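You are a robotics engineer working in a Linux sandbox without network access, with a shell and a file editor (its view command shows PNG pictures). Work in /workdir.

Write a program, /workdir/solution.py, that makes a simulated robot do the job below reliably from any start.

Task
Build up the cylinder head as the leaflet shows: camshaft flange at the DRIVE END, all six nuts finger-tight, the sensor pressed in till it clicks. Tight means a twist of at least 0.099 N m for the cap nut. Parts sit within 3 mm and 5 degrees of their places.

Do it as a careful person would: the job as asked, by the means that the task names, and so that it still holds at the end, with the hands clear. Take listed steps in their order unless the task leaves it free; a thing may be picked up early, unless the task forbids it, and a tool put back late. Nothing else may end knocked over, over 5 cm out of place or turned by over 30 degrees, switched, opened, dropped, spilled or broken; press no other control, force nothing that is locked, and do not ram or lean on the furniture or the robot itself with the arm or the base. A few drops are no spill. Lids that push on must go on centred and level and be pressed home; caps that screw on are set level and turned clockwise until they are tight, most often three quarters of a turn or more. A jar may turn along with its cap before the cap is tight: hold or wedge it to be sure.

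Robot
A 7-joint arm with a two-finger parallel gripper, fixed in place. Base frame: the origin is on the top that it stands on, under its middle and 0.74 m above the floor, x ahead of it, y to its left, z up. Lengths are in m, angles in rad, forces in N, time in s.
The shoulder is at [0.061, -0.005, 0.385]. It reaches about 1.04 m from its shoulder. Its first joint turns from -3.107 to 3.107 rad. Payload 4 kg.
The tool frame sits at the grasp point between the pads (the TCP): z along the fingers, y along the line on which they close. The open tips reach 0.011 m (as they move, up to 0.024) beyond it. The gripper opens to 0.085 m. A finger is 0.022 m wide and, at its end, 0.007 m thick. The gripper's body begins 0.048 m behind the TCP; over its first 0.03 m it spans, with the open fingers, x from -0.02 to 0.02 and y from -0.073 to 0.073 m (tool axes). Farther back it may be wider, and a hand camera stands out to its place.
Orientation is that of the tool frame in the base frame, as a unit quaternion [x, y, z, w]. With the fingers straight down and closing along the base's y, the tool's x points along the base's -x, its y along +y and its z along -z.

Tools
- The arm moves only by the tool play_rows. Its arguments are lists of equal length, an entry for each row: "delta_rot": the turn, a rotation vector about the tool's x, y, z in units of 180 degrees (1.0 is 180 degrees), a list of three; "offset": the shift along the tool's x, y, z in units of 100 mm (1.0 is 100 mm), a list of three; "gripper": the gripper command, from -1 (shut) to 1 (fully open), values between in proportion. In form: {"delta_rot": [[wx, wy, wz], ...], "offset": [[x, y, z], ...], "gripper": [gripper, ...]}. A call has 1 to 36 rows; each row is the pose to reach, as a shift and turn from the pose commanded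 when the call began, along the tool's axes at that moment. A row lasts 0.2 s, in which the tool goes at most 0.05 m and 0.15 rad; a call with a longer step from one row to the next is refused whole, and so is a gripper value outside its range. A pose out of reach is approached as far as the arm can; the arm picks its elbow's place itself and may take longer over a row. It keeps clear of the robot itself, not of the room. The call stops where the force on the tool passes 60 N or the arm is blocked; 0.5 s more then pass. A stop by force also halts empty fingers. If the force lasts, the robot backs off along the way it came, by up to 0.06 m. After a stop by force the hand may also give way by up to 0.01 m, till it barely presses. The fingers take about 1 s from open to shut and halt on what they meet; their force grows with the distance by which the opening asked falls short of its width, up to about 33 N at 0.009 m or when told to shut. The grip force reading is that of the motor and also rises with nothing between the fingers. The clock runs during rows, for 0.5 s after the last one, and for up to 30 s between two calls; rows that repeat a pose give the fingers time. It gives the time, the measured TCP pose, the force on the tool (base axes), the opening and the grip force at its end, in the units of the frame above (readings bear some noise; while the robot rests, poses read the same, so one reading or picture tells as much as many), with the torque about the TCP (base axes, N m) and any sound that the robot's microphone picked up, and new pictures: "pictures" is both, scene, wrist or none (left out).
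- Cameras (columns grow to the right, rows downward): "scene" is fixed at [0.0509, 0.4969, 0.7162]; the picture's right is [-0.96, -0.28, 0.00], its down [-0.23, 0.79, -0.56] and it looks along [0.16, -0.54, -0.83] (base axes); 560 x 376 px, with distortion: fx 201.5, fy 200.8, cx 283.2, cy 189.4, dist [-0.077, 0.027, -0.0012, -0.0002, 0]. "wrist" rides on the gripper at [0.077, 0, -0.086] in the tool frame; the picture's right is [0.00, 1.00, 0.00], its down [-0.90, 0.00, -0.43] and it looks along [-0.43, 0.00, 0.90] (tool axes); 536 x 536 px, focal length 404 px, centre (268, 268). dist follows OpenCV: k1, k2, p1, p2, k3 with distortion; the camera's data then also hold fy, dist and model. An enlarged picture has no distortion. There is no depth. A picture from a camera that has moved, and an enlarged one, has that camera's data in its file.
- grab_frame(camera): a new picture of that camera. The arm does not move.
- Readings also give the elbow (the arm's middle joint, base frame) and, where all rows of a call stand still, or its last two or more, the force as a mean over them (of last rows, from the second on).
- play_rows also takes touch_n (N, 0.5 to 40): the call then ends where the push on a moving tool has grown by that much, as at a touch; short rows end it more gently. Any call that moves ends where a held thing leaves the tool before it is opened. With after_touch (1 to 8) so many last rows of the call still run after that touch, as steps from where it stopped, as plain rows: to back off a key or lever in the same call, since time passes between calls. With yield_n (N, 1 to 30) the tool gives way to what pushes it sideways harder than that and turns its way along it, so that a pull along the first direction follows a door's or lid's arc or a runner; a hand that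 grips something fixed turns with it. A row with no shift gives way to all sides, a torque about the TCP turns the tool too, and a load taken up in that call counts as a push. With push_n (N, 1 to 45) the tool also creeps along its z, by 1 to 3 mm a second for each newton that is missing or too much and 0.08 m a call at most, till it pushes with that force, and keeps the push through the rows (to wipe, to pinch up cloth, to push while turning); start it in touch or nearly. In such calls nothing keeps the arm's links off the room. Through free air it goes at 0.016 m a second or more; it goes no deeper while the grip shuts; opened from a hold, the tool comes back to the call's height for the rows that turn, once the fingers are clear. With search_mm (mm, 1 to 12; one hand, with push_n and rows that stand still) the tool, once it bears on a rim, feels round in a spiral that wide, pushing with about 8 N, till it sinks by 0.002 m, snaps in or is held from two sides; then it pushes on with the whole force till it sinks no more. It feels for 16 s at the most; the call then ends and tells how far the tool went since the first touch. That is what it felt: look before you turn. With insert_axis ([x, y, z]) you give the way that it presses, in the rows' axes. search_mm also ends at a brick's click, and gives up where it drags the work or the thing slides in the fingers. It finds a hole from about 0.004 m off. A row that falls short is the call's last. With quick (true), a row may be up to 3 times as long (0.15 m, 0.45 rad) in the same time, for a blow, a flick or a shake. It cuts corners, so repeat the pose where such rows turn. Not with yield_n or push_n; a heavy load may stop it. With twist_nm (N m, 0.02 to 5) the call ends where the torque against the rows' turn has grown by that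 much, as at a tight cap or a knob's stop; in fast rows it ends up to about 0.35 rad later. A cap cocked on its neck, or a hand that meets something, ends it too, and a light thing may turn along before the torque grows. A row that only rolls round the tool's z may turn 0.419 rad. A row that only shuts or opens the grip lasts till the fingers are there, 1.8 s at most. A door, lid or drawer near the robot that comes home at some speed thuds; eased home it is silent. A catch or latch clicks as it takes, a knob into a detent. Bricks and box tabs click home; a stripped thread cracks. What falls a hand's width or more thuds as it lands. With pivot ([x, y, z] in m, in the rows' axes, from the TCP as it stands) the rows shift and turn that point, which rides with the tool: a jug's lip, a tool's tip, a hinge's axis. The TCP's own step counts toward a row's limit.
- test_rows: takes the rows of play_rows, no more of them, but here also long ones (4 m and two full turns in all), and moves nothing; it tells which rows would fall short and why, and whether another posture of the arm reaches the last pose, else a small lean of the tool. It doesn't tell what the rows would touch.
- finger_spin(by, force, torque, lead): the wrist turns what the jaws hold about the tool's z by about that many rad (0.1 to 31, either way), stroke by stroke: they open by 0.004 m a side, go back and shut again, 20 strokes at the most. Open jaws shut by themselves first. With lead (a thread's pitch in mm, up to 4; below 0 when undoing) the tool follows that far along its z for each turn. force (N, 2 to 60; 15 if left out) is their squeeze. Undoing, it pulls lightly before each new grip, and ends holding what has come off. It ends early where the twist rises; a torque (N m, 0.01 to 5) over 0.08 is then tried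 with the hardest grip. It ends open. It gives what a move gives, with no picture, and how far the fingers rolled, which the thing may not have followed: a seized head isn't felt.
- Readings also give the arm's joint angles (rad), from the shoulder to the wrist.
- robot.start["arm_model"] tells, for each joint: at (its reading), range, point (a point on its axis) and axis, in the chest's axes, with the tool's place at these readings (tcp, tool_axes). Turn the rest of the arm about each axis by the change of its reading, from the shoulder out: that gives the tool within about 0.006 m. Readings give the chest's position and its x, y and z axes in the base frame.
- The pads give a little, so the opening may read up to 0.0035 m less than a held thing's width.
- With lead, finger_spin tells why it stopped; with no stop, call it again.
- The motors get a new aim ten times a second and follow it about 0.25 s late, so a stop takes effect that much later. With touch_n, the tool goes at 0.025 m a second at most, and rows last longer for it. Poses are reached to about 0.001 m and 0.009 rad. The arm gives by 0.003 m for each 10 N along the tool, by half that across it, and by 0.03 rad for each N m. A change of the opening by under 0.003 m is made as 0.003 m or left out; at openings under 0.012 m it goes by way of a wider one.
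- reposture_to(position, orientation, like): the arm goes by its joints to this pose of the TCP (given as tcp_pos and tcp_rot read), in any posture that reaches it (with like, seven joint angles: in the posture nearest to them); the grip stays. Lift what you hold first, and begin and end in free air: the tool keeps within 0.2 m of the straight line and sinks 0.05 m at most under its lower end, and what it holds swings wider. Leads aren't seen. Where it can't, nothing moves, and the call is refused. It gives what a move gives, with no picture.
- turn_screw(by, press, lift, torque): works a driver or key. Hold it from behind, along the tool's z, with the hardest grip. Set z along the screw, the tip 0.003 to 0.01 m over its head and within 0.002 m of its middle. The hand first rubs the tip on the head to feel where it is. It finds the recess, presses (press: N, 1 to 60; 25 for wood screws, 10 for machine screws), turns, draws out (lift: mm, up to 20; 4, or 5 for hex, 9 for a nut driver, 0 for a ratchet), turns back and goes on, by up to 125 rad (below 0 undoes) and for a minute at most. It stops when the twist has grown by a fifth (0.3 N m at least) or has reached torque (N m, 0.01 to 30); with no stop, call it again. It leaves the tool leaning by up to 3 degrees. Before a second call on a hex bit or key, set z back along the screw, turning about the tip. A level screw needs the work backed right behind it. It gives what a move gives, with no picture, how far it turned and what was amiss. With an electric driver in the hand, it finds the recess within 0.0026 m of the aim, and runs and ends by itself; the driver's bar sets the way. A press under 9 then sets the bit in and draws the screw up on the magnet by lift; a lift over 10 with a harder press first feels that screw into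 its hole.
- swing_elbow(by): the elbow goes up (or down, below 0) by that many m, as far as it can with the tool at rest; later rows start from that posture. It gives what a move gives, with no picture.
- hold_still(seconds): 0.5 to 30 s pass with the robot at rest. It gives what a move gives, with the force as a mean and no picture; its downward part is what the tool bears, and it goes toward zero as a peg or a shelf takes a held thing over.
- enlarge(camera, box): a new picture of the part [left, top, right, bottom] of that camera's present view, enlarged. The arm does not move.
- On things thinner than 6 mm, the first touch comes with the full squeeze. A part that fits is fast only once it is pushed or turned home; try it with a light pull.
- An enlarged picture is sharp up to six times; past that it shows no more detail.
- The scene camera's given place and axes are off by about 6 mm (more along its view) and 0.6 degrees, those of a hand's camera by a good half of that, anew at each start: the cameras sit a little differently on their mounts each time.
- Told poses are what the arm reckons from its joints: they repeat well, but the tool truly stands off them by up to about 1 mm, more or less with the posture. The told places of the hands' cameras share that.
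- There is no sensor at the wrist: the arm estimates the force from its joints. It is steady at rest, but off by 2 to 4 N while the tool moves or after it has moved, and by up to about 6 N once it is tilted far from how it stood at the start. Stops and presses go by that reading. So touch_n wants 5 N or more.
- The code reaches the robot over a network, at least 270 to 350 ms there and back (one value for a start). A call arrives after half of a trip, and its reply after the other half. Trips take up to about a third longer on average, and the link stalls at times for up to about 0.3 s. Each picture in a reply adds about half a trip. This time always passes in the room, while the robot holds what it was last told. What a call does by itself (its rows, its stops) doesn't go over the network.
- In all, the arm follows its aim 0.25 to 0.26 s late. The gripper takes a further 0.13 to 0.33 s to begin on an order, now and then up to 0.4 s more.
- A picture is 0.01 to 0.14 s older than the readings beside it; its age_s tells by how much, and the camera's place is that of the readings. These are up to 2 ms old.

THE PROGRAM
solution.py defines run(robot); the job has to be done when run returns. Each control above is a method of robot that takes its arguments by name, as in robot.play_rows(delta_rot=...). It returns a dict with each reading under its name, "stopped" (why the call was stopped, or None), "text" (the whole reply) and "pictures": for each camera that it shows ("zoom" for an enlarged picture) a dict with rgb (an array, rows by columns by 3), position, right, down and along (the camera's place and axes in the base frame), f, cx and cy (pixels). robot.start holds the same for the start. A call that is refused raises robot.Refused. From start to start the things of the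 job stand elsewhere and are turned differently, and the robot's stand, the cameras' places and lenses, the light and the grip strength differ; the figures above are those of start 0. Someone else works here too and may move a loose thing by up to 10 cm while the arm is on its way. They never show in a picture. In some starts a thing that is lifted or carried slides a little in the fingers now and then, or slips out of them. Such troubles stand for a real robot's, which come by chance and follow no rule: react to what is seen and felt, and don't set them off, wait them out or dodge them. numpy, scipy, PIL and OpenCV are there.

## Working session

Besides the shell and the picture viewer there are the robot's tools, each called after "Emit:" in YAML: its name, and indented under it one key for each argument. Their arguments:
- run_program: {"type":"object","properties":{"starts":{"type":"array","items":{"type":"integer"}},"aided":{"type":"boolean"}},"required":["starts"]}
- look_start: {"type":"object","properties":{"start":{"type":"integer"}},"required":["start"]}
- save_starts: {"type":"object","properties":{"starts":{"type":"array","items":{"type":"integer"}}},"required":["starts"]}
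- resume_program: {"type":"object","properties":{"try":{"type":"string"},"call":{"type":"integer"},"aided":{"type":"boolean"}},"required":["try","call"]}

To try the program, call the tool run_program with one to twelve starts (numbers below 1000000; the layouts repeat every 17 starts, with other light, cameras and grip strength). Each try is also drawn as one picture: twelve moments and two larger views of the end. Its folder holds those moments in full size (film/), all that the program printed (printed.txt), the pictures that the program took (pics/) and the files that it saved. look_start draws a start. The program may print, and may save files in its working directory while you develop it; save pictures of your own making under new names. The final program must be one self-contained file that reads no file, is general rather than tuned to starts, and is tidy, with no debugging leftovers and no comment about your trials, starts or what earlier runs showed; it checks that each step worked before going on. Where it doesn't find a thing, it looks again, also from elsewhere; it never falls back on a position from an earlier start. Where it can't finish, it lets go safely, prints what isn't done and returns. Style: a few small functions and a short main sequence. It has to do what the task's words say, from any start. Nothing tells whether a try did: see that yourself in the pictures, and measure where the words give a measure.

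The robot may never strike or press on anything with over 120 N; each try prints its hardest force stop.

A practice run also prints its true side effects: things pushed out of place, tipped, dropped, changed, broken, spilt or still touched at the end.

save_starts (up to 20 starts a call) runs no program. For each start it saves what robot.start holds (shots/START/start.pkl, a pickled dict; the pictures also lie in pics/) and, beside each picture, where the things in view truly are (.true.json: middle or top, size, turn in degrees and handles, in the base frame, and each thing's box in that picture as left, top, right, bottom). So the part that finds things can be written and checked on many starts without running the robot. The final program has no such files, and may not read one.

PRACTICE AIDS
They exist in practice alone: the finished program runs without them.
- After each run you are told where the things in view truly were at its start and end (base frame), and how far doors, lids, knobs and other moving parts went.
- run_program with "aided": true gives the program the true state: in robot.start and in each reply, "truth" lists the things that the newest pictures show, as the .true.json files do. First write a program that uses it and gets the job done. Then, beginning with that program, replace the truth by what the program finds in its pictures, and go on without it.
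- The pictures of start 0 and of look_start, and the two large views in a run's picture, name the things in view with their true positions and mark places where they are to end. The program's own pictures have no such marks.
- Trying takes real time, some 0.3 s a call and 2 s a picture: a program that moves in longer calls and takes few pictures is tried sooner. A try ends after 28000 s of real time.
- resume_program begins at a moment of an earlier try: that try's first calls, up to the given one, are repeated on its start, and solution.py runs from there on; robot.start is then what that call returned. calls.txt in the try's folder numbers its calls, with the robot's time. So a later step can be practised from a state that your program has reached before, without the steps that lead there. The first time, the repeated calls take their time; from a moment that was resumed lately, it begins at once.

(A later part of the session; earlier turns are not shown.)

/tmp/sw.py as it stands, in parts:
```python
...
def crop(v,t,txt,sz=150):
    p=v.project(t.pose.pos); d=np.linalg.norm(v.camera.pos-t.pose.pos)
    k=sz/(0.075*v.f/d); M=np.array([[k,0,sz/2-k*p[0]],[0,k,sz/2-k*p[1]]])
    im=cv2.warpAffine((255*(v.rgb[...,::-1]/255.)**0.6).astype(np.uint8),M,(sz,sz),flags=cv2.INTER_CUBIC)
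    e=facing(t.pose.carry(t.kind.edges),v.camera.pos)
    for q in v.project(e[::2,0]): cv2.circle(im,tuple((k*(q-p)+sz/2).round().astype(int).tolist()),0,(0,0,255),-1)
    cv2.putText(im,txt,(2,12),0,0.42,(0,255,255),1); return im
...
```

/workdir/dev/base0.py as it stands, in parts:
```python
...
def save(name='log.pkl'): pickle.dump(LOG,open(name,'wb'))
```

Emit:
run_program:
  starts: [105,106,108,109,111,112,113,115,116,118,154,189]

```text
start 105: the program ran to its end; ended at 1887 s after 768 calls; force stops 1, the hardest at 66 N; side effects: none; picture: runs/044_start105/film.png
truly, at the start (base frame, m): bucket tappet middle [0.554, -0.235, 0.013], turned -45.0 degrees; bucket tappet middle [0.228, -0.09, 0.013], turned 43.0 degrees; bucket tappet middle [0.273, -0.354, 0.013], turned -27.0 degrees; bucket tappet middle [0.418, -0.191, 0.016], turned -12.0 degrees; bucket tappet middle [0.547, -0.119, 0.013], turned 39.0 degrees; bucket tappet middle [0.393, -0.247, 0.016], turned -26.0 degrees; bucket tappet middle [0.461, -0.346, 0.013], turned -126.0 degrees; camshaft middle [0.519, 0.188, 0.034], turned 91.0 degrees; bearing cap middle [0.16, 0.58, 0.011], turned -20.0 degrees; bearing cap middle [0.466, 0.487, 0.014], turned 33.0 degrees; bearing cap middle [0.398, 0.402, 0.013], turned -62.0 degrees; cap nut middle [0.128, 0.381, 0.006], turned -72.0 degrees; cap nut middle [0.38, 0.567, 0.009], turned 35.0 degrees; camshaft sensor middle [0.303, -0.207, 0.014], turned 115.0 degrees; camshaft rest middle [0.519, 0.198, 0.019], turned 91.0 degrees
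truly, at the end (base frame, m): bucket tappet middle [0.325, 0.236, 0.092], turned 58.0 degrees; bucket tappet middle [0.325, 0.272, 0.092], turned 114.0 degrees; bucket tappet middle [0.325, 0.308, 0.092], turned 12.0 degrees; bucket tappet middle [0.325, 0.012, 0.092], turned 125.0 degrees; bucket tappet middle [0.325, 0.2, 0.092], turned 175.0 degrees; bucket tappet middle [0.325, 0.048, 0.092], turned 92.0 degrees; camshaft middle [0.325, 0.147, 0.131], turned 90.0 degrees; bearing cap middle [0.325, 0.16, 0.142], turned -90.0 degrees; bearing cap middle [0.325, -0.029, 0.142], turned -90.0 degrees; bearing cap middle [0.325, 0.348, 0.142], turned -90.0 degrees; cap nut middle [0.351, 0.16, 0.159], turned 124.0 degrees; cap nut middle [0.299, 0.348, 0.159], turned 140.0 degrees; cap nut middle [0.351, 0.348, 0.159], turned -178.0 degrees; camshaft sensor middle [0.279, 0.29, 0.102], turned -10.0 degrees; camshaft rest middle [0.518, 0.197, 0.019], turned 91.0 degrees; cylinder head leaflet middle [-0.033, 0.484, 0.133], turned 90.0 degrees
the tappet shows differently at each look; trying again
The cylinder head is built up.

start 106: the program ran to its end; ended at 1947 s after 805 calls; force stops 0; side effects: none; picture: runs/044_start106/film.png
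truly, at the start (base frame, m): bucket tappet middle [0.23, -0.418, 0.016], turned -53.0 degrees; bucket tappet middle [-0.052, -0.384, 0.013], turned 118.0 degrees; bucket tappet middle [0.16, -0.444, 0.016], turned -11.0 degrees; bucket tappet middle [0.053, -0.567, 0.013], turned 179.0 degrees; bucket tappet middle [0.039, -0.272, 0.013], turned 71.0 degrees; bucket tappet middle [-0.058, -0.496, 0.013], turned 156.0 degrees; bucket tappet middle [0.092, -0.383, 0.016], turned 91.0 degrees; bucket tappet middle [0.115, -0.6, 0.013], turned -72.0 degrees; camshaft middle [0.43, -0.245, 0.034], turned 57.0 degrees; bearing cap middle [0.673, 0.285, 0.011], turned -36.0 degrees; bearing cap middle [0.657, 0.198, 0.014], turned 38.0 degrees; bearing cap middle [0.662, 0.031, 0.014], turned 157.0 degrees; cap nut middle [0.608, 0.057, 0.009], turned -168.0 degrees; cap nut middle [0.435, 0.121, 0.006], turned 45.0 degrees; cap nut middle [0.543, 0.102, 0.009], turned 67.0 degrees; cap nut middle [0.58, 0.089, 0.009], turned 49.0 degrees
truly, at the end (base frame, m): bucket tappet middle [0.289, -0.17, 0.092], turned 20.0 degrees; bucket tappet middle [0.238, -0.222, 0.092], turned 102.0 degrees; bucket tappet middle [0.422, -0.037, 0.092], turned 96.0 degrees; bucket tappet middle [0.371, -0.088, 0.092], turned -61.0 degrees; bucket tappet middle [0.264, -0.196, 0.092], turned -70.0 degrees; bucket tappet middle [0.447, -0.012, 0.092], turned -147.0 degrees; bucket tappet middle [0.397, -0.063, 0.092], turned 18.0 degrees; camshaft middle [0.334, -0.126, 0.131], turned 45.0 degrees; bearing cap middle [0.476, 0.017, 0.142], turned -135.0 degrees; bearing cap middle [0.343, -0.117, 0.142], turned 45.0 degrees; bearing cap middle [0.21, -0.249, 0.142], turned 45.0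 degrees; cap nut middle [0.458, 0.035, 0.159], turned 2.0 degrees; cap nut middle [0.361, -0.135, 0.159], turned 43.0 degrees; cap nut middle [0.325, -0.098, 0.159], turned 93.0 degrees; cap nut middle [0.494, -0.002, 0.159], turned 72.0 degrees; camshaft sensor middle [0.402, 0.008, 0.102], turned -96.0 degrees
the tappet slipped out of the fingers; trying again
the bearing cap slipped out of the fingers; trying again
The cylinder head is built up.

start 108: the program ran to its end; ended at 1762 s after 726 calls; force stops 0; side effects: none; picture: runs/044_start108/film.png
truly, at the start (base frame, m): bucket tappet middle [0.512, -0.235, 0.013], turned -58.0 degrees; bucket tappet middle [0.392, -0.046, 0.016], turned -86.0 degrees; bucket tappet middle [0.468, -0.1, 0.016], turned 102.0 degrees; bucket tappet middle [0.34, -0.138, 0.016], turned 154.0 degrees; bucket tappet middle [0.197, -0.23, 0.013], turned -148.0 degrees; bucket tappet middle [0.402, -0.129, 0.016], turned 166.0 degrees; bucket tappet middle [0.545, -0.08, 0.013], turned 14.0 degrees; bucket tappet middle [0.43, -0.254, 0.013], turned -22.0 degrees; camshaft middle [0.476, 0.245, 0.034], turned 98.0 degrees; bearing cap middle [0.375, 0.547, 0.014], turned -60.0 degrees; bearing cap middle [0.355, 0.77, 0.011], turned -111.0 degrees; bearing cap middle [0.252, 0.743, 0.011], turned -127.0 degrees; camshaft sensor middle [0.147, -0.018, 0.011], turned -14.0 degrees; camshaft rest middle [0.475, 0.256, 0.019], turned 98.0 degrees; sensor stand middle [0.342, -0.027, 0.012], turned 90.0 degrees
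truly, at the end (base frame, m): bucket tappet middle [0.325, 0.372, 0.092], turned 49.0 degrees; bucket tappet middle [0.325, 0.408, 0.092], turned 3.0 degrees; bucket tappet middle [0.325, 0.336, 0.092], turned -118.0 degrees; bucket tappet middle [0.325, 0.3, 0.092], turned -62.0 degrees; camshaft middle [0.325, 0.247, 0.131], turned 90.0 degrees; bearing cap middle [0.325, 0.449, 0.142], turned -90.0 degrees; bearing cap middle [0.325, 0.259, 0.142], turned 90.0 degrees; bearing cap middle [0.325, 0.072, 0.142], turned 90.0 degrees; cap nut middle [0.299, 0.448, 0.159], turned 109.0 degrees; cap nut middle [0.351, 0.448, 0.159], turned 120.0 degrees; cap nut middle [0.351, 0.26, 0.159], turned 29.0 degrees; cap nut middle [0.351, 0.072, 0.159], turned 90.0 degrees; cap nut middle [0.299, 0.072, 0.159], turned -100.0 degrees; camshaft sensor middle [0.279, 0.39, 0.102], turned 6.0 degrees; cylinder head leaflet middle [0.036, 0.468, 0.133], turned 88.0 degrees; camshaft rest middle [0.474, 0.255, 0.019], turned 98.0 degrees
the tappet did not come up with the fingers; trying again
the tappet slipped out of the fingers; trying again
The cylinder head is built up.

start 109: the program ran to its end; ended at 1695 s after 702 calls; force stops 0; side effects: none; picture: runs/044_start109/film.png
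truly, at the start (base frame, m): bucket tappet middle [0.449, -0.026, 0.016], turned 147.0 degrees; bucket tappet middle [0.2, -0.011, 0.013], turned -89.0 degrees; bucket tappet middle [0.41, 0.052, 0.013], turned -152.0 degrees; bucket tappet middle [0.357, -0.23, 0.013], turned -48.0 degrees; bucket tappet middle [0.427, -0.094, 0.016], turned -123.0 degrees; bucket tappet middle [0.529, -0.073, 0.015], turned -171.0 degrees; bucket tappet middle [0.36, -0.142, 0.016], turned 124.0 degrees; bucket tappet middle [0.413, 0.136, 0.013], turned 13.0 degrees; camshaft middle [0.506, 0.24, 0.034], turned 86.0 degrees; bearing cap middle [0.45, 0.517, 0.013], turned 23.0 degrees; bearing cap middle [0.181, 0.38, 0.011], turned -94.0 degrees; bearing cap middle [0.402, 0.791, 0.011], turned -165.0 degrees; cap nut middle [0.329, 0.59, 0.009], turned 85.0 degrees; cap nut middle [0.373, 0.549, 0.009], turned 88.0 degrees; cap nut middle [0.37, 0.638, 0.009], turned 141.0 degrees; cap nut middle [0.393, 0.585, 0.009], turned -93.0 degrees
truly, at the end (base frame, m): bucket tappet middle [0.325, 0.408, 0.092], turned 132.0 degrees; bucket tappet middle [0.325, 0.336, 0.092], turned 69.0 degrees; bucket tappet middle [0.325, 0.3, 0.092], turned -161.0 degrees; bucket tappet middle [0.324, 0.372, 0.092], turned 101.0 degrees; camshaft middle [0.325, 0.247, 0.131], turned 90.0 degrees; bearing cap middle [0.325, 0.072, 0.142], turned 90.0 degrees; bearing cap middle [0.324, 0.448, 0.142], turned 90.0 degrees; bearing cap middle [0.324, 0.261, 0.142], turned -90.0 degrees; cap nut middle [0.351, 0.448, 0.159], turned -32.0 degrees; cap nut middle [0.299, 0.072, 0.159], turned -162.0 degrees; cap nut middle [0.299, 0.448, 0.159], turned -42.0 degrees; cap nut middle [0.351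, 0.26, 0.159], turned -151.0 degrees; camshaft sensor middle [0.279, 0.39, 0.102], turned 145.0 degrees; cylinder head leaflet middle [-0.037, 0.465, 0.133], turned 80.0 degrees; camshaft rest middle [0.506, 0.25, 0.019], turned 86.0 degrees
the sensor did not come up with the fingers; trying again
The cylinder head is built up.

start 111: the program ran to its end; ended at 2070 s after 890 calls; force stops 0; side effects: none; picture: runs/044_start111/film.png
truly, at the start (base frame, m): bucket tappet middle [0.346, -0.099, 0.016], turned 142.0 degrees; bucket tappet middle [0.193, -0.146, 0.013], turned -179.0 degrees; bucket tappet middle [0.412, 0.159, 0.013], turned -42.0 degrees; bucket tappet middle [0.394, -0.27, 0.013], turned 179.0 degrees; bucket tappet middle [0.477, -0.019, 0.016], turned -37.0 degrees; bucket tappet middle [0.546, -0.009, 0.013], turned -68.0 degrees; bucket tappet middle [0.249, -0.044, 0.015], turned 84.0 degrees; bucket tappet middle [0.495, -0.235, 0.013], turned -88.0 degrees; camshaft middle [0.495, 0.27, 0.034], turned 93.0 degrees; bearing cap middle [0.341, 0.574, 0.014], turned -12.0 degrees; bearing cap middle [0.365, 0.758, 0.011], turned 72.0 degrees; bearing cap middle [0.436, 0.595, 0.014], turned 14.0 degrees; cap nut middle [0.285, 0.535, 0.009], turned 152.0 degrees; cap nut middle [0.177, 0.49, 0.006], turned 59.0 degrees; cap nut middle [0.328, 0.656, 0.009], turned 107.0 degrees; cap nut middle [0.299, 0.621, 0.009], turned -68.0 degrees
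truly, at the end (base frame, m): bucket tappet middle [0.325, 0.372, 0.092], turned -113.0 degrees; bucket tappet middle [0.325, 0.408, 0.092], turned 47.0 degrees; bucket tappet middle [0.325, 0.148, 0.092], turned -29.0 degrees; bucket tappet middle [0.325, 0.112, 0.092], turned 39.0 degrees; bucket tappet middle [0.325, 0.336, 0.092], turned 10.0 degrees; bucket tappet middle [0.325, 0.184, 0.092], turned -169.0 degrees; bucket tappet middle [0.325, 0.3, 0.092], turned 30.0 degrees; camshaft middle [0.325, 0.248, 0.131], turned 90.0 degrees; bearing cap middle [0.325, 0.072, 0.142], turned 90.0 degrees; bearing cap middle [0.325, 0.448, 0.142], turned -90.0 degrees; bearing cap middle [0.325, 0.26, 0.142], turned 90.0 degrees; cap nut middle [0.299, 0.072, 0.159], turned 15.0 degrees; cap nut middle [0.351, 0.26, 0.159], turned 24.0 degrees; cap nut middle [0.299, 0.448, 0.159], turned 106.0 degrees; cap nut middle [0.351, 0.448, 0.159], turned -96.0 degrees; cap nut middle [0.299, 0.26, 0.159], turned -136.0 degrees
the nut slipped out of the fingers; trying again
the nut is not where it was; trying again
the nut sits badly in the fingers; putting it down
The cylinder head is built up.

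start 112: the program ran to its end; ended at 1689 s after 670 calls; force stops 0; side effects: none; picture: runs/044_start112/film.png
truly, at the start (base frame, m): bucket tappet middle [0.483, -0.173, 0.016], turned -114.0 degrees; bucket tappet middle [0.501, -0.252, 0.013], turned -165.0 degrees; bucket tappet middle [0.419, 0.188, 0.013], turned 89.0 degrees; bucket tappet middle [0.421, 0.065, 0.013], turned 33.0 degrees; bucket tappet middle [0.396, -0.098, 0.016], turned -45.0 degrees; bucket tappet middle [0.206, 0.055, 0.013], turned -62.0 degrees; bucket tappet middle [0.195, -0.118, 0.013], turned -113.0 degrees; bucket tappet middle [0.406, -0.035, 0.016], turned 136.0 degrees; camshaft middle [0.507, 0.277, 0.034], turned 91.0 degrees; bearing cap middle [0.46, 0.587, 0.014], turned -170.0 degrees; bearing cap middle [0.467, 0.679, 0.014], turned -138.0 degrees; bearing cap middle [0.243, 0.52, 0.011], turned -161.0 degrees; cap nut middle [0.36, 0.547, 0.009], turned 100.0 degrees; camshaft sensor middle [0.312, -0.083, 0.014], turned 36.0 degrees; camshaft rest middle [0.507, 0.287, 0.019], turned 91.0 degrees
truly, at the end (base frame, m): bucket tappet middle [0.325, 0.372, 0.092], turned -168.0 degrees; bucket tappet middle [0.325, 0.408, 0.092], turned 137.0 degrees; bucket tappet middle [0.325, 0.336, 0.092], turned 23.0 degrees; bucket tappet middle [0.325, 0.3, 0.092], turned -104.0 degrees; camshaft middle [0.325, 0.247, 0.131], turned 90.0 degrees; bearing cap middle [0.325, 0.072, 0.142], turned -90.0 degrees; bearing cap middle [0.325, 0.26, 0.142], turned 90.0 degrees; bearing cap middle [0.325, 0.448, 0.142], turned 90.0 degrees; cap nut middle [0.351, 0.26, 0.159], turned 121.0 degrees; cap nut middle [0.351, 0.448, 0.159],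 turned 119.0 degrees; cap nut middle [0.299, 0.448, 0.159], turned -129.0 degrees; camshaft sensor middle [0.279, 0.39, 0.102], turned -121.0 degrees; cylinder head leaflet middle [0.052, 0.458, 0.133], turned 73.0 degrees; camshaft rest middle [0.506, 0.287, 0.019], turned 91.0 degrees
The cylinder head is built up.

start 113: the program ran to its end; ended at 1981 s after 840 calls; force stops 0; side effects: none; picture: runs/044_start113/film.png
truly, at the start (base frame, m): bucket tappet middle [0.382, -0.397, 0.013], turned 49.0 degrees; bucket tappet middle [0.041, -0.469, 0.015], turned 36.0 degrees; bucket tappet middle [0.308, -0.457, 0.013], turned 94.0 degrees; bucket tappet middle [0.207, -0.584, 0.013], turned 87.0 degrees; bucket tappet middle [0.018, -0.316, 0.013], turned -56.0 degrees; bucket tappet middle [0.373, -0.225, 0.013], turned -163.0 degrees; bucket tappet middle [0.08, -0.553, 0.013], turned 10.0 degrees; bucket tappet middle [0.07, -0.195, 0.013], turned -105.0 degrees; camshaft middle [0.453, -0.24, 0.034], turned 45.0 degrees; bearing cap middle [0.576, -0.003, 0.013], turned 81.0 degrees; bearing cap middle [0.499, 0.084, 0.013], turned 158.0 degrees; bearing cap middle [0.76, 0.051, 0.014], turned -38.0 degrees; cap nut middle [0.579, 0.134, 0.009], turned 31.0 degrees; cap nut middle [0.599, 0.066, 0.009], turned 87.0 degrees; cap nut middle [0.647, 0.041, 0.009], turned -144.0 degrees; cap nut middle [0.557, 0.22, 0.006], turned 37.0 degrees
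truly, at the end (base frame, m): bucket tappet middle [0.422, -0.038, 0.092], turned 140.0 degrees; bucket tappet middle [0.238, -0.222, 0.092], turned 142.0 degrees; bucket tappet middle [0.289, -0.171, 0.092], turned -160.0 degrees; bucket tappet middle [0.371, -0.089, 0.092], turned -151.0 degrees; bucket tappet middle [0.263, -0.196, 0.092], turned -5.0 degrees; bucket tappet middle [0.447, -0.012, 0.092], turned -72.0 degrees; bucket tappet middle [0.314, -0.145, 0.092], turned 132.0 degrees; bucket tappet middle [0.396, -0.063, 0.092], turned -14.0 degrees; camshaft middle [0.334, -0.126, 0.131], turned 45.0 degrees; bearing cap middle [0.21, -0.249, 0.142], turned 45.0 degrees; bearing cap middle [0.476, 0.017, 0.142], turned 45.0 degrees; bearing cap middle [0.343, -0.117, 0.142], turned 46.0 degrees; cap nut middle [0.457, 0.035, 0.159], turned -84.0 degrees; cap nut middle [0.192, -0.231, 0.159], turned 36.0 degrees; cap nut middle [0.228, -0.268, 0.159], turned 155.0 degrees; cap nut middle [0.325, -0.098, 0.159], turned 34.0 degrees
the tappet did not come up with the fingers; trying again
The cylinder head is built up.

start 115: the program ran to its end; ended at 1657 s after 661 calls; force stops 0; side effects: none; picture: runs/044_start115/film.png
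truly, at the start (base frame, m): bucket tappet middle [0.134, -0.263, 0.016], turned -75.0 degrees; bucket tappet middle [0.288, -0.361, 0.016], turned 114.0 degrees; bucket tappet middle [0.224, -0.288, 0.016], turned -87.0 degrees; bucket tappet middle [0.109, -0.427, 0.013], turned -171.0 degrees; bucket tappet middle [0.018, -0.261, 0.013], turned -128.0 degrees; bucket tappet middle [0.19, -0.237, 0.016], turned 124.0 degrees; bucket tappet middle [0.219, -0.181, 0.016], turned 24.0 degrees; camshaft middle [0.576, -0.117, 0.034], turned 45.0 degrees; bearing cap middle [0.634, 0.288, 0.013], turned 70.0 degrees; bearing cap middle [0.816, 0.143, 0.014], turned 35.0 degrees; bearing cap middle [0.836, 0.339, 0.011], turned -145.0 degrees; cap nut middle [0.677, 0.183, 0.009], turned 18.0 degrees; cap nut middle [0.624, 0.193, 0.009], turned 19.0 degrees; cap nut middle [0.734, 0.187, 0.009], turned 8.0 degrees; cap nut middle [0.793, 0.211, 0.009], turned 88.0 degrees; cap nut middle [0.688, 0.227, 0.009], turned -49.0 degrees
truly, at the end (base frame, m): bucket tappet middle [0.421, -0.039, 0.092], turned -2.0 degrees; bucket tappet middle [0.37, -0.09, 0.092], turned -171.0 degrees; bucket tappet middle [0.477, 0.018, 0.092], turned 5.0 degrees; bucket tappet middle [0.395, -0.065, 0.092], turned -48.0 degrees; bucket tappet middle [0.344, -0.115, 0.092], turned 5.0 degrees; bucket tappet middle [0.503, 0.043, 0.092], turned -144.0 degrees; bucket tappet middle [0.554, 0.094, 0.092], turned 98.0 degrees; bucket tappet middle [0.528, 0.068, 0.092], turned 173.0 degrees; camshaft middle [0.44, -0.02, 0.131], turned 45.0 degrees; bearing cap middle [0.316, -0.143, 0.142], turned -134.0 degrees; bearing cap middle [0.449, -0.01, 0.142], turned 45.0 degrees;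 bearing cap middle [0.581, 0.122, 0.142], turned 45.0 degrees; cap nut middle [0.431, 0.008, 0.159], turned 60.0 degrees; cap nut middle [0.564, 0.141, 0.159], turned 0.0 degrees; cap nut middle [0.298, -0.125, 0.159], turned -90.0 degrees; cap nut middle [0.334, -0.162, 0.159], turned -20.0 degrees
the nut is not where it was; trying again
The cylinder head is built up.

start 116: the program ran to its end; ended at 1778 s after 717 calls; force stops 0; side effects: none; picture: runs/044_start116/film.png
truly, at the start (base frame, m): bucket tappet middle [0.11, -0.452, 0.013], turned -82.0 degrees; bucket tappet middle [0.198, -0.377, 0.016], turned 31.0 degrees; bucket tappet middle [0.377, -0.385, 0.013], turned 117.0 degrees; bucket tappet middle [0.444, -0.333, 0.013], turned 43.0 degrees; bucket tappet middle [0.273, -0.355, 0.016], turned -7.0 degrees; bucket tappet middle [0.112, -0.212, 0.013], turned -63.0 degrees; camshaft middle [0.524, -0.169, 0.034], turned 45.0 degrees; bearing cap middle [0.756, 0.054, 0.014], turned -167.0 degrees; bearing cap middle [0.688, 0.119, 0.014], turned 51.0 degrees; bearing cap middle [0.885, 0.194, 0.011], turned 6.0 degrees; cap nut middle [0.605, 0.183, 0.009], turned -59.0 degrees; cap nut middle [0.795, 0.117, 0.009], turned 126.0 degrees; cap nut middle [0.716, 0.253, 0.009], turned 85.0 degrees; cap nut middle [0.801, 0.274, 0.006], turned 140.0 degrees; camshaft sensor middle [0.159, -0.292, 0.014], turned 66.0 degrees; camshaft rest middle [0.531, -0.162, 0.019], turned 45.0 degrees
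truly, at the end (base frame, m): bucket tappet middle [0.442, -0.018, 0.092], turned 21.0 degrees; bucket tappet middle [0.359, -0.1, 0.092], turned -124.0 degrees; bucket tappet middle [0.518, 0.059, 0.092], turned -16.0 degrees; bucket tappet middle [0.467, 0.007, 0.092], turned 150.0 degrees; bucket tappet middle [0.334, -0.125, 0.092], turned 84.0 degrees; bucket tappet middle [0.493, 0.033, 0.092], turned -107.0 degrees; bucket tappet middle [0.309, -0.151, 0.092], turned 71.0 degrees; camshaft middle [0.405, -0.055, 0.131], turned 45.0 degrees; bearing cap middle [0.414, -0.046, 0.142], turned -135.0 degrees; bearing cap middle [0.547, 0.088, 0.142], turned 45.0 degrees; bearing cap middle [0.28, -0.179, 0.142], turned -135.0 degrees; cap nut middle [0.262, -0.161, 0.159], turned -61.0 degrees; cap nut middle [0.395, -0.028, 0.159], turned -1.0 degrees; cap nut middle [0.528, 0.105, 0.159], turned 119.0 degrees; cap nut middle [0.565, 0.068, 0.159], turned -20.0 degrees; cap nut middle [0.432, -0.064, 0.159], turned 40.0 degrees
The cylinder head is built up.

start 118: the program ran to its end; ended at 2359 s after 940 calls; force stops 0; side effects: none; picture: runs/044_start118/film.png
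truly, at the start (base frame, m): bucket tappet middle [0.178, -0.209, 0.013], turned 43.0 degrees; bucket tappet middle [0.439, -0.268, 0.013], turned 122.0 degrees; bucket tappet middle [0.467, -0.116, 0.016], turned 12.0 degrees; bucket tappet middle [0.201, -0.056, 0.013], turned 96.0 degrees; bucket tappet middle [0.369, -0.139, 0.016], turned -6.0 degrees; bucket tappet middle [0.291, -0.293, 0.013], turned -177.0 degrees; bucket tappet middle [0.487, -0.333, 0.013], turned 42.0 degrees; bucket tappet middle [0.369, -0.283, 0.013], turned 66.0 degrees; camshaft middle [0.506, 0.197, 0.034], turned 85.0 degrees; bearing cap middle [0.366, 0.514, 0.014], turned 156.0 degrees; bearing cap middle [0.478, 0.722, 0.011], turned -119.0 degrees; bearing cap middle [0.473, 0.624, 0.014], turned 180.0 degrees; cap nut middle [0.461, 0.553, 0.009], turned 129.0 degrees; cap nut middle [0.309, 0.521, 0.009], turned 3.0 degrees; cap nut middle [0.447, 0.506, 0.009], turned 13.0 degrees; cap nut middle [0.369, 0.576, 0.009], turned 95.0 degrees
truly, at the end (base frame, m): bucket tappet middle [0.325, 0.286, 0.092], turned -127.0 degrees; bucket tappet middle [0.325, 0.322, 0.092], turned -175.0 degrees; bucket tappet middle [0.325, 0.358, 0.092], turned 39.0 degrees; bucket tappet middle [0.325, 0.25, 0.092], turned -145.0 degrees; camshaft middle [0.325, 0.197, 0.131], turned 90.0 degrees; bearing cap middle [0.325, 0.211, 0.142], turned -90.0 degrees; bearing cap middle [0.325, 0.399, 0.142], turned 90.0 degrees; bearing cap middle [0.325, 0.022, 0.142], turned 90.0 degrees; cap nut middle [0.351, 0.398, 0.159], turned 56.0 degrees; cap nut middle [0.299, 0.022, 0.159], turned -45.0 degrees; cap nut middle [0.351, 0.022, 0.159], turned 116.0 degrees; cap nut middle [0.351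, 0.21, 0.159], turned -155.0 degrees; cap nut middle [0.299, 0.398, 0.159], turned -136.0 degrees; camshaft sensor middle [0.279, 0.34, 0.102], turned 6.0 degrees; camshaft rest middle [0.506, 0.207, 0.019], turned 85.0 degrees; cylinder head leaflet middle [0.065, 0.603, 0.133], turned 93.0 degrees
the tappet slipped out of the fingers; trying again
the tappet slipped out of the fingers; trying again
the tappet slipped out of the fingers; trying again
the tappet slipped out of the fingers; trying again
the tappet did not come up with the fingers; trying again
the bearing cap slipped out of the fingers; trying again
the bearing cap slipped out of the fingers; trying again
The cylinder head is built up.

start 154: the program ran to its end; ended at 1808 s after 745 calls; force stops 0; side effects: none; picture: runs/044_start154/film.png
truly, at the start (base frame, m): bucket tappet middle [0.36, -0.146, 0.016], turned -60.0 degrees; bucket tappet middle [0.498, -0.02, 0.013], turned 10.0 degrees; bucket tappet middle [0.499, -0.193, 0.013], turned 151.0 degrees; bucket tappet middle [0.427, -0.122, 0.016], turned 80.0 degrees; bucket tappet middle [0.383, -0.271, 0.013], turned -2.0 degrees; bucket tappet middle [0.285, -0.314, 0.013], turned -40.0 degrees; bucket tappet middle [0.172, 0.243, 0.013], turned -22.0 degrees; bucket tappet middle [0.145, -0.138, 0.013], turned -25.0 degrees; camshaft middle [0.393, 0.177, 0.034], turned 86.0 degrees; bearing cap middle [0.306, 0.686, 0.013], turned 124.0 degrees; bearing cap middle [0.098, 0.549, 0.011], turned 0.0 degrees; bearing cap middle [0.359, 0.536, 0.014], turned 172.0 degrees; camshaft sensor middle [0.208, -0.041, 0.014], turned 121.0 degrees; camshaft rest middle [0.393, 0.187, 0.019], turned 86.0 degrees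; sensor stand middle [0.292, -0.077, 0.012], turned 90.0 degrees
truly, at the end (base frame, m): bucket tappet middle [0.275, 0.286, 0.092], turned 130.0 degrees; bucket tappet middle [0.275, 0.25, 0.092], turned -89.0 degrees; bucket tappet middle [0.275, 0.322, 0.092], turned -115.0 degrees; bucket tappet middle [0.275, 0.359, 0.092], turned -99.0 degrees; camshaft middle [0.275, 0.198, 0.131], turned 90.0 degrees; bearing cap middle [0.276, 0.398, 0.142], turned 90.0 degrees; bearing cap middle [0.274, 0.21, 0.142], turned 90.0 degrees; cap nut middle [0.249, 0.398, 0.159], turned -150.0 degrees; cap nut middle [0.301, 0.21, 0.159], turned 85.0 degrees; cap nut middle [0.301, 0.398, 0.159], turned 116.0 degrees; camshaft sensor middle [0.229, 0.34, 0.102], turned 19.0 degrees; camshaft rest middle [0.393, 0.187, 0.019], turned 86.0 degrees; cylinder head leaflet middle [-0.072, 0.539, 0.133], turned 92.0 degrees
The cylinder head is built up.

start 189: the program ran to its end; ended at 1928 s after 796 calls; force stops 0; side effects: none; picture: runs/044_start189/film.png
truly, at the start (base frame, m): bucket tappet middle [0.313, -0.142, 0.016], turned 110.0 degrees; bucket tappet middle [0.245, -0.166, 0.016], turned -172.0 degrees; bucket tappet middle [0.382, -0.226, 0.016], turned 163.0 degrees; bucket tappet middle [0.141, -0.119, 0.013], turned 46.0 degrees; bucket tappet middle [0.446, -0.327, 0.013], turned 39.0 degrees; bucket tappet middle [0.285, -0.238, 0.016], turned 20.0 degrees; bucket tappet middle [0.172, -0.318, 0.013], turned -23.0 degrees; camshaft middle [0.409, 0.182, 0.034], turned 89.0 degrees; bearing cap middle [0.384, 0.729, 0.011], turned -10.0 degrees; bearing cap middle [0.423, 0.504, 0.014], turned 154.0 degrees; bearing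 cap middle [0.17, 0.428, 0.011], turned 167.0 degrees; camshaft sensor middle [0.194, 0.156, 0.011], turned -36.0 degrees; camshaft rest middle [0.409, 0.193, 0.019], turned 89.0 degrees; sensor stand middle [0.292, -0.077, 0.012], turned 90.0 degrees
truly, at the end (base frame, m): bucket tappet middle [0.275, 0.286, 0.092], turned -115.0 degrees; bucket tappet middle [0.275, 0.359, 0.092], turned -31.0 degrees; bucket tappet middle [0.275, 0.25, 0.092], turned 123.0 degrees; bucket tappet middle [0.275, 0.322, 0.092], turned -3.0 degrees; camshaft middle [0.275, 0.197, 0.131], turned 90.0 degrees; bearing cap middle [0.274, 0.21, 0.142], turned 90.0 degrees; bearing cap middle [0.275, 0.398, 0.142], turned 90.0 degrees; cap nut middle [0.249, 0.398, 0.159], turned 168.0 degrees; cap nut middle [0.301, 0.21, 0.159], turned -150.0 degrees; cap nut middle [0.301, 0.398, 0.159], turned -121.0 degrees; camshaft sensor middle [0.229, 0.34, 0.102], turned -48.0 degrees; cylinder head leaflet middle [0.002, 0.467, 0.133], turned 82.0 degrees; camshaft rest middle [0.409, 0.193, 0.019], turned 89.0 degrees
the tappet did not come up with the fingers; trying again
there is no room to take the sensor; trying again
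The cylinder head is built up.
```

```bash
cd /workdir && md5sum solution.py && wc -l solution.py && ls -d runs/044_* && for s in 111 113 115 116 105; do echo "=== $s"; ls runs/044_start$s; ls runs/044_start$s/film | tail -5; cat runs/044_start$s/printed.txt | tail -30; done
```

```text
c754405131c3e9c7b68261b74052c08a  solution.py
1931 solution.py
runs/044_start105
runs/044_start106
runs/044_start108
runs/044_start109
runs/044_start111
runs/044_start112
runs/044_start113
runs/044_start115
runs/044_start116
runs/044_start118
runs/044_start154
runs/044_start189
=== 111
calls.txt
film
film.png
pics
printed.txt
solution.py
07_1023s.png
08_1197s.png
09_1478s.png
10_1732s.png
11_2070s.png
the nut slipped out of the fingers; trying again
the nut is not where it was; trying again
the nut sits badly in the fingers; putting it down
The cylinder head is built up.
=== 113
calls.txt
film
film.png
pics
printed.txt
solution.py
07_979s.png
08_1152s.png
09_1426s.png
10_1670s.png
11_1981s.png
the tappet did not come up with the fingers; trying again
The cylinder head is built up.
=== 115
calls.txt
film
film.png
pics
printed.txt
solution.py
07_772s.png
08_1006s.png
09_1254s.png
10_1472s.png
11_1657s.png
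the nut is not where it was; trying again
The cylinder head is built up.
=== 116
calls.txt
film
film.png
pics
printed.txt
solution.py
07_866s.png
08_1074s.png
09_1258s.png
10_1552s.png
11_1778s.png
The cylinder head is built up.
=== 105
calls.txt
film
film.png
pics
printed.txt
solution.py
07_912s.png
08_1135s.png
09_1325s.png
10_1631s.png
11_1887s.png
the tappet shows differently at each look; trying again
The cylinder head is built up.
```

View /workdir/runs/044_start111/film.png

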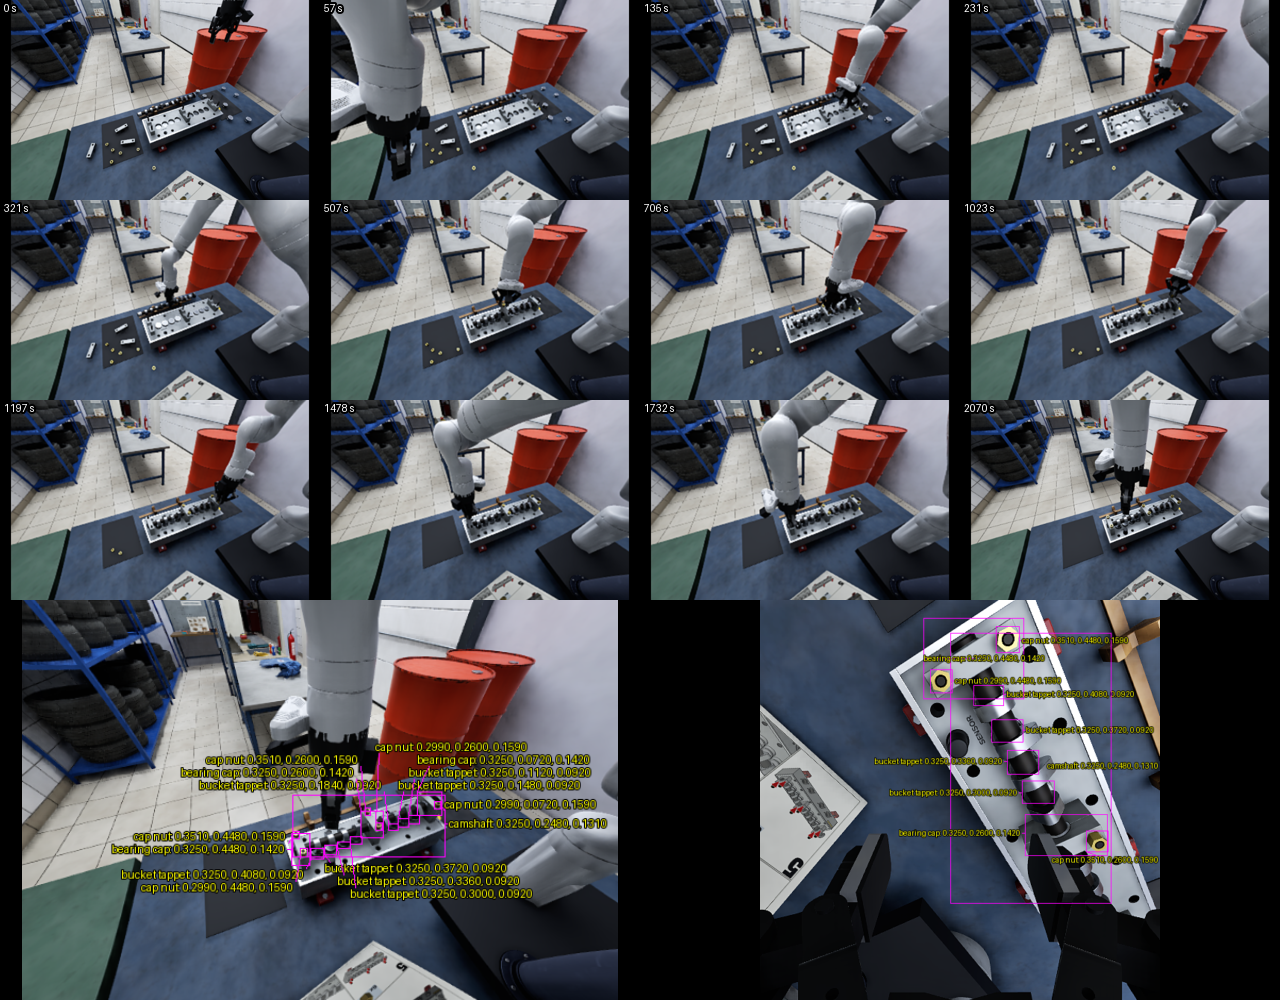

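View /workdir/runs/044_start113/film.png

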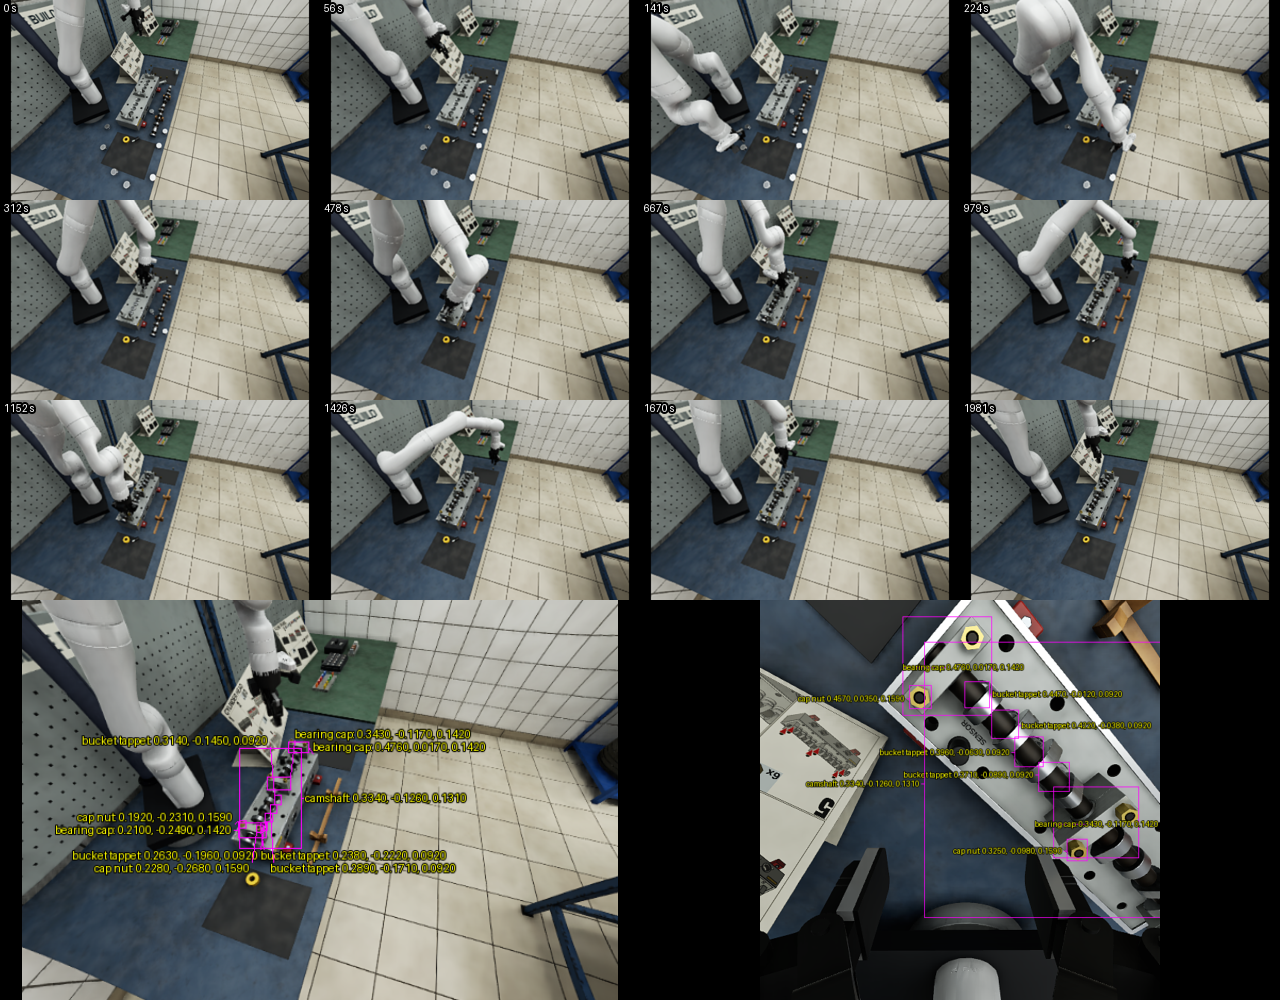

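View /workdir/runs/044_start115/film.png

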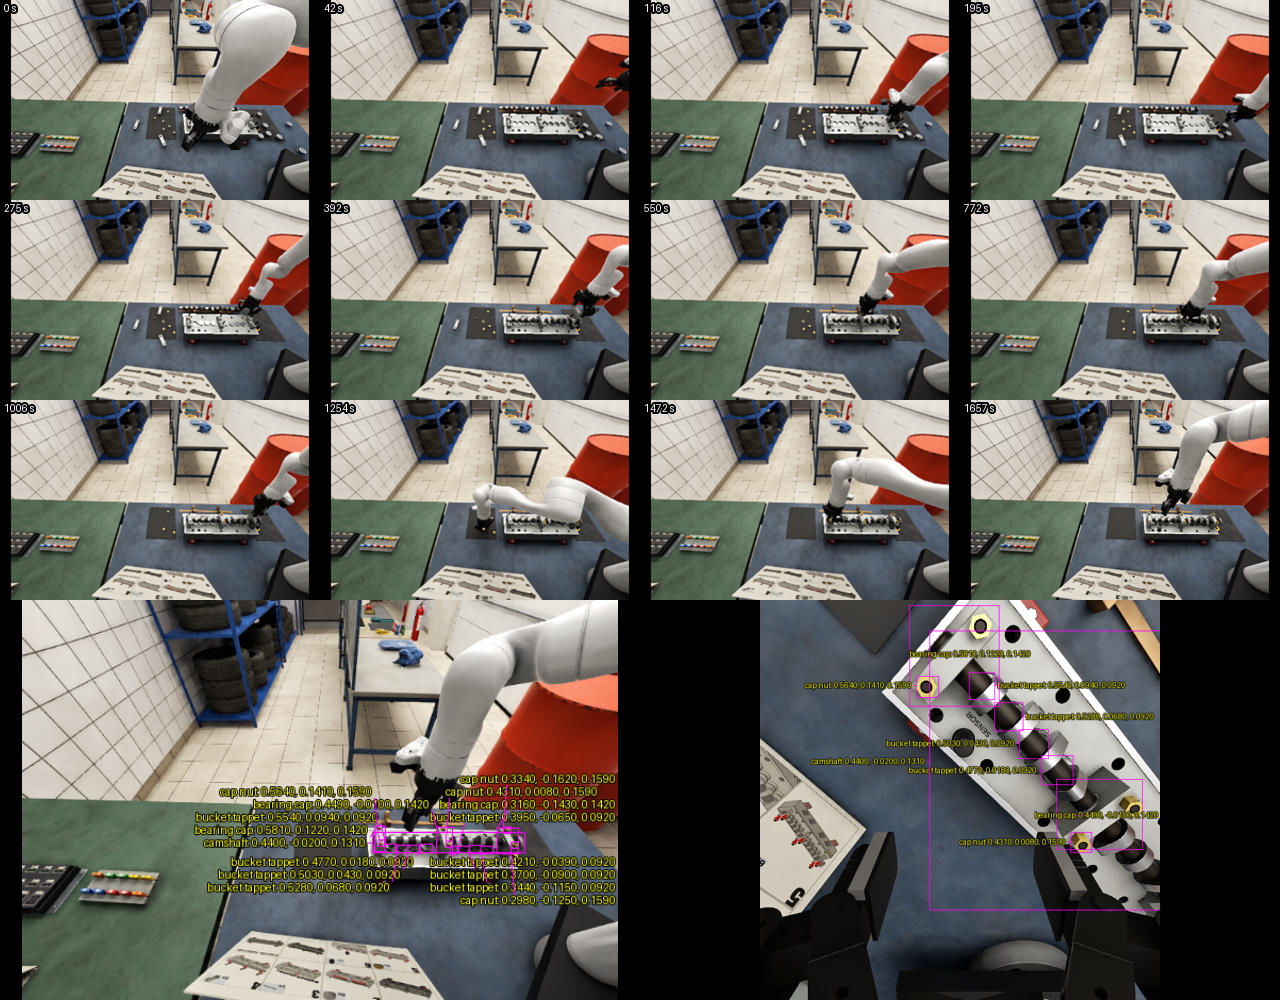

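View /workdir/runs/044_start116/film.png

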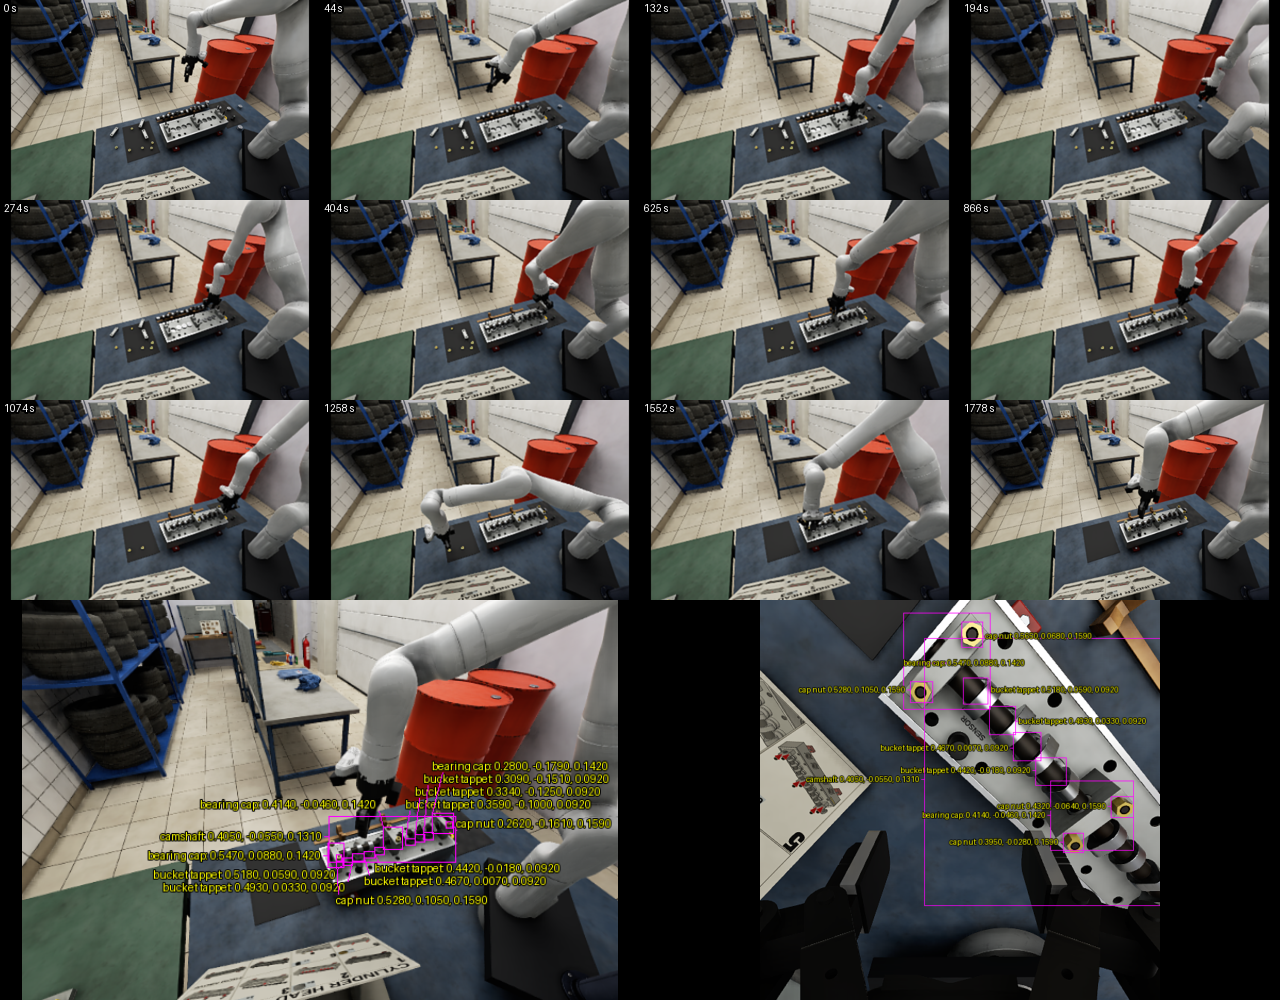

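```bash
cd /workdir && head -3 runs/044_start105/calls.txt | cut -c1-300; grep -n -i -E "force|stop" runs/044_start105/calls.txt | cut -c1-250 | head -20; for s in 105 106 108 109 111 112 113 115 116 118 154 189; do echo "=== $s"; cat runs/044_start$s/printed.txt; cmp solution.py runs/044_start$s/solution.py; done
```

```text
1 2.5 s swing_elbow
2 6.6 s play_rows
3 7.0 s grab_frame
=== 105
the tappet shows differently at each look; trying again
The cylinder head is built up.
=== 106
the tappet slipped out of the fingers; trying again
the bearing cap slipped out of the fingers; trying again
The cylinder head is built up.
=== 108
the tappet did not come up with the fingers; trying again
the tappet slipped out of the fingers; trying again
The cylinder head is built up.
=== 109
the sensor did not come up with the fingers; trying again
The cylinder head is built up.
=== 111
the nut slipped out of the fingers; trying again
the nut is not where it was; trying again
the nut sits badly in the fingers; putting it down
The cylinder head is built up.
=== 112
The cylinder head is built up.
=== 113
the tappet did not come up with the fingers; trying again
The cylinder head is built up.
=== 115
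the nut is not where it was; trying again
The cylinder head is built up.
=== 116
The cylinder head is built up.
=== 118
the tappet slipped out of the fingers; trying again
the tappet slipped out of the fingers; trying again
the tappet slipped out of the fingers; trying again
the tappet slipped out of the fingers; trying again
the tappet did not come up with the fingers; trying again
the bearing cap slipped out of the fingers; trying again
the bearing cap slipped out of the fingers; trying again
The cylinder head is built up.
=== 154
The cylinder head is built up.
=== 189
the tappet did not come up with the fingers; trying again
there is no room to take the sensor; trying again
The cylinder head is built up.
```

```bash
cd /workdir && for s in 111 113 115 116 112; do echo $s; ls runs/044_start$s/pics | grep png | tail -3; done
python3 - <<'E'
from PIL import Image, ImageDraw
import numpy as np
tiles=[]
for s in (111,113,115,116,112,105):
    im=Image.open(f'runs/044_start{s}/film.png').convert('RGB').crop((915,700,1005,790)).resize((400,400),Image.LANCZOS)
    a=(255*(np.asarray(im)/255.)**0.55).astype('uint8'); im=Image.fromarray(a)
    ImageDraw.Draw(im).text((5,5),str(s),fill=(255,0,0)); tiles.append(im)
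o=Image.new('RGB',(1200,800))
for i,t in enumerate(tiles): o.paste(t,(400*(i%3),400*(i//3)))
o.save('/tmp/sensor_end_044.png')
E
grep -n -i "click" solution.py
```

```text
111
939_wrist.png
944_wrist.png
951_wrist.png
113
889_wrist.png
894_wrist.png
901_wrist.png
115
705_wrist.png
711_wrist.png
718_wrist.png
116
763_wrist.png
768_wrist.png
775_wrist.png
112
715_wrist.png
720_wrist.png
727_wrist.png
896:        self.clicked = False
973:            self.clicked |= "snap" in self.reply["text"] or "click" in self.reply["text"]
1810:        if arm.clicked and height < 0.0018:
1812:    raise Failed("the sensor does not click home")
1835:    arm.clicked = False
```

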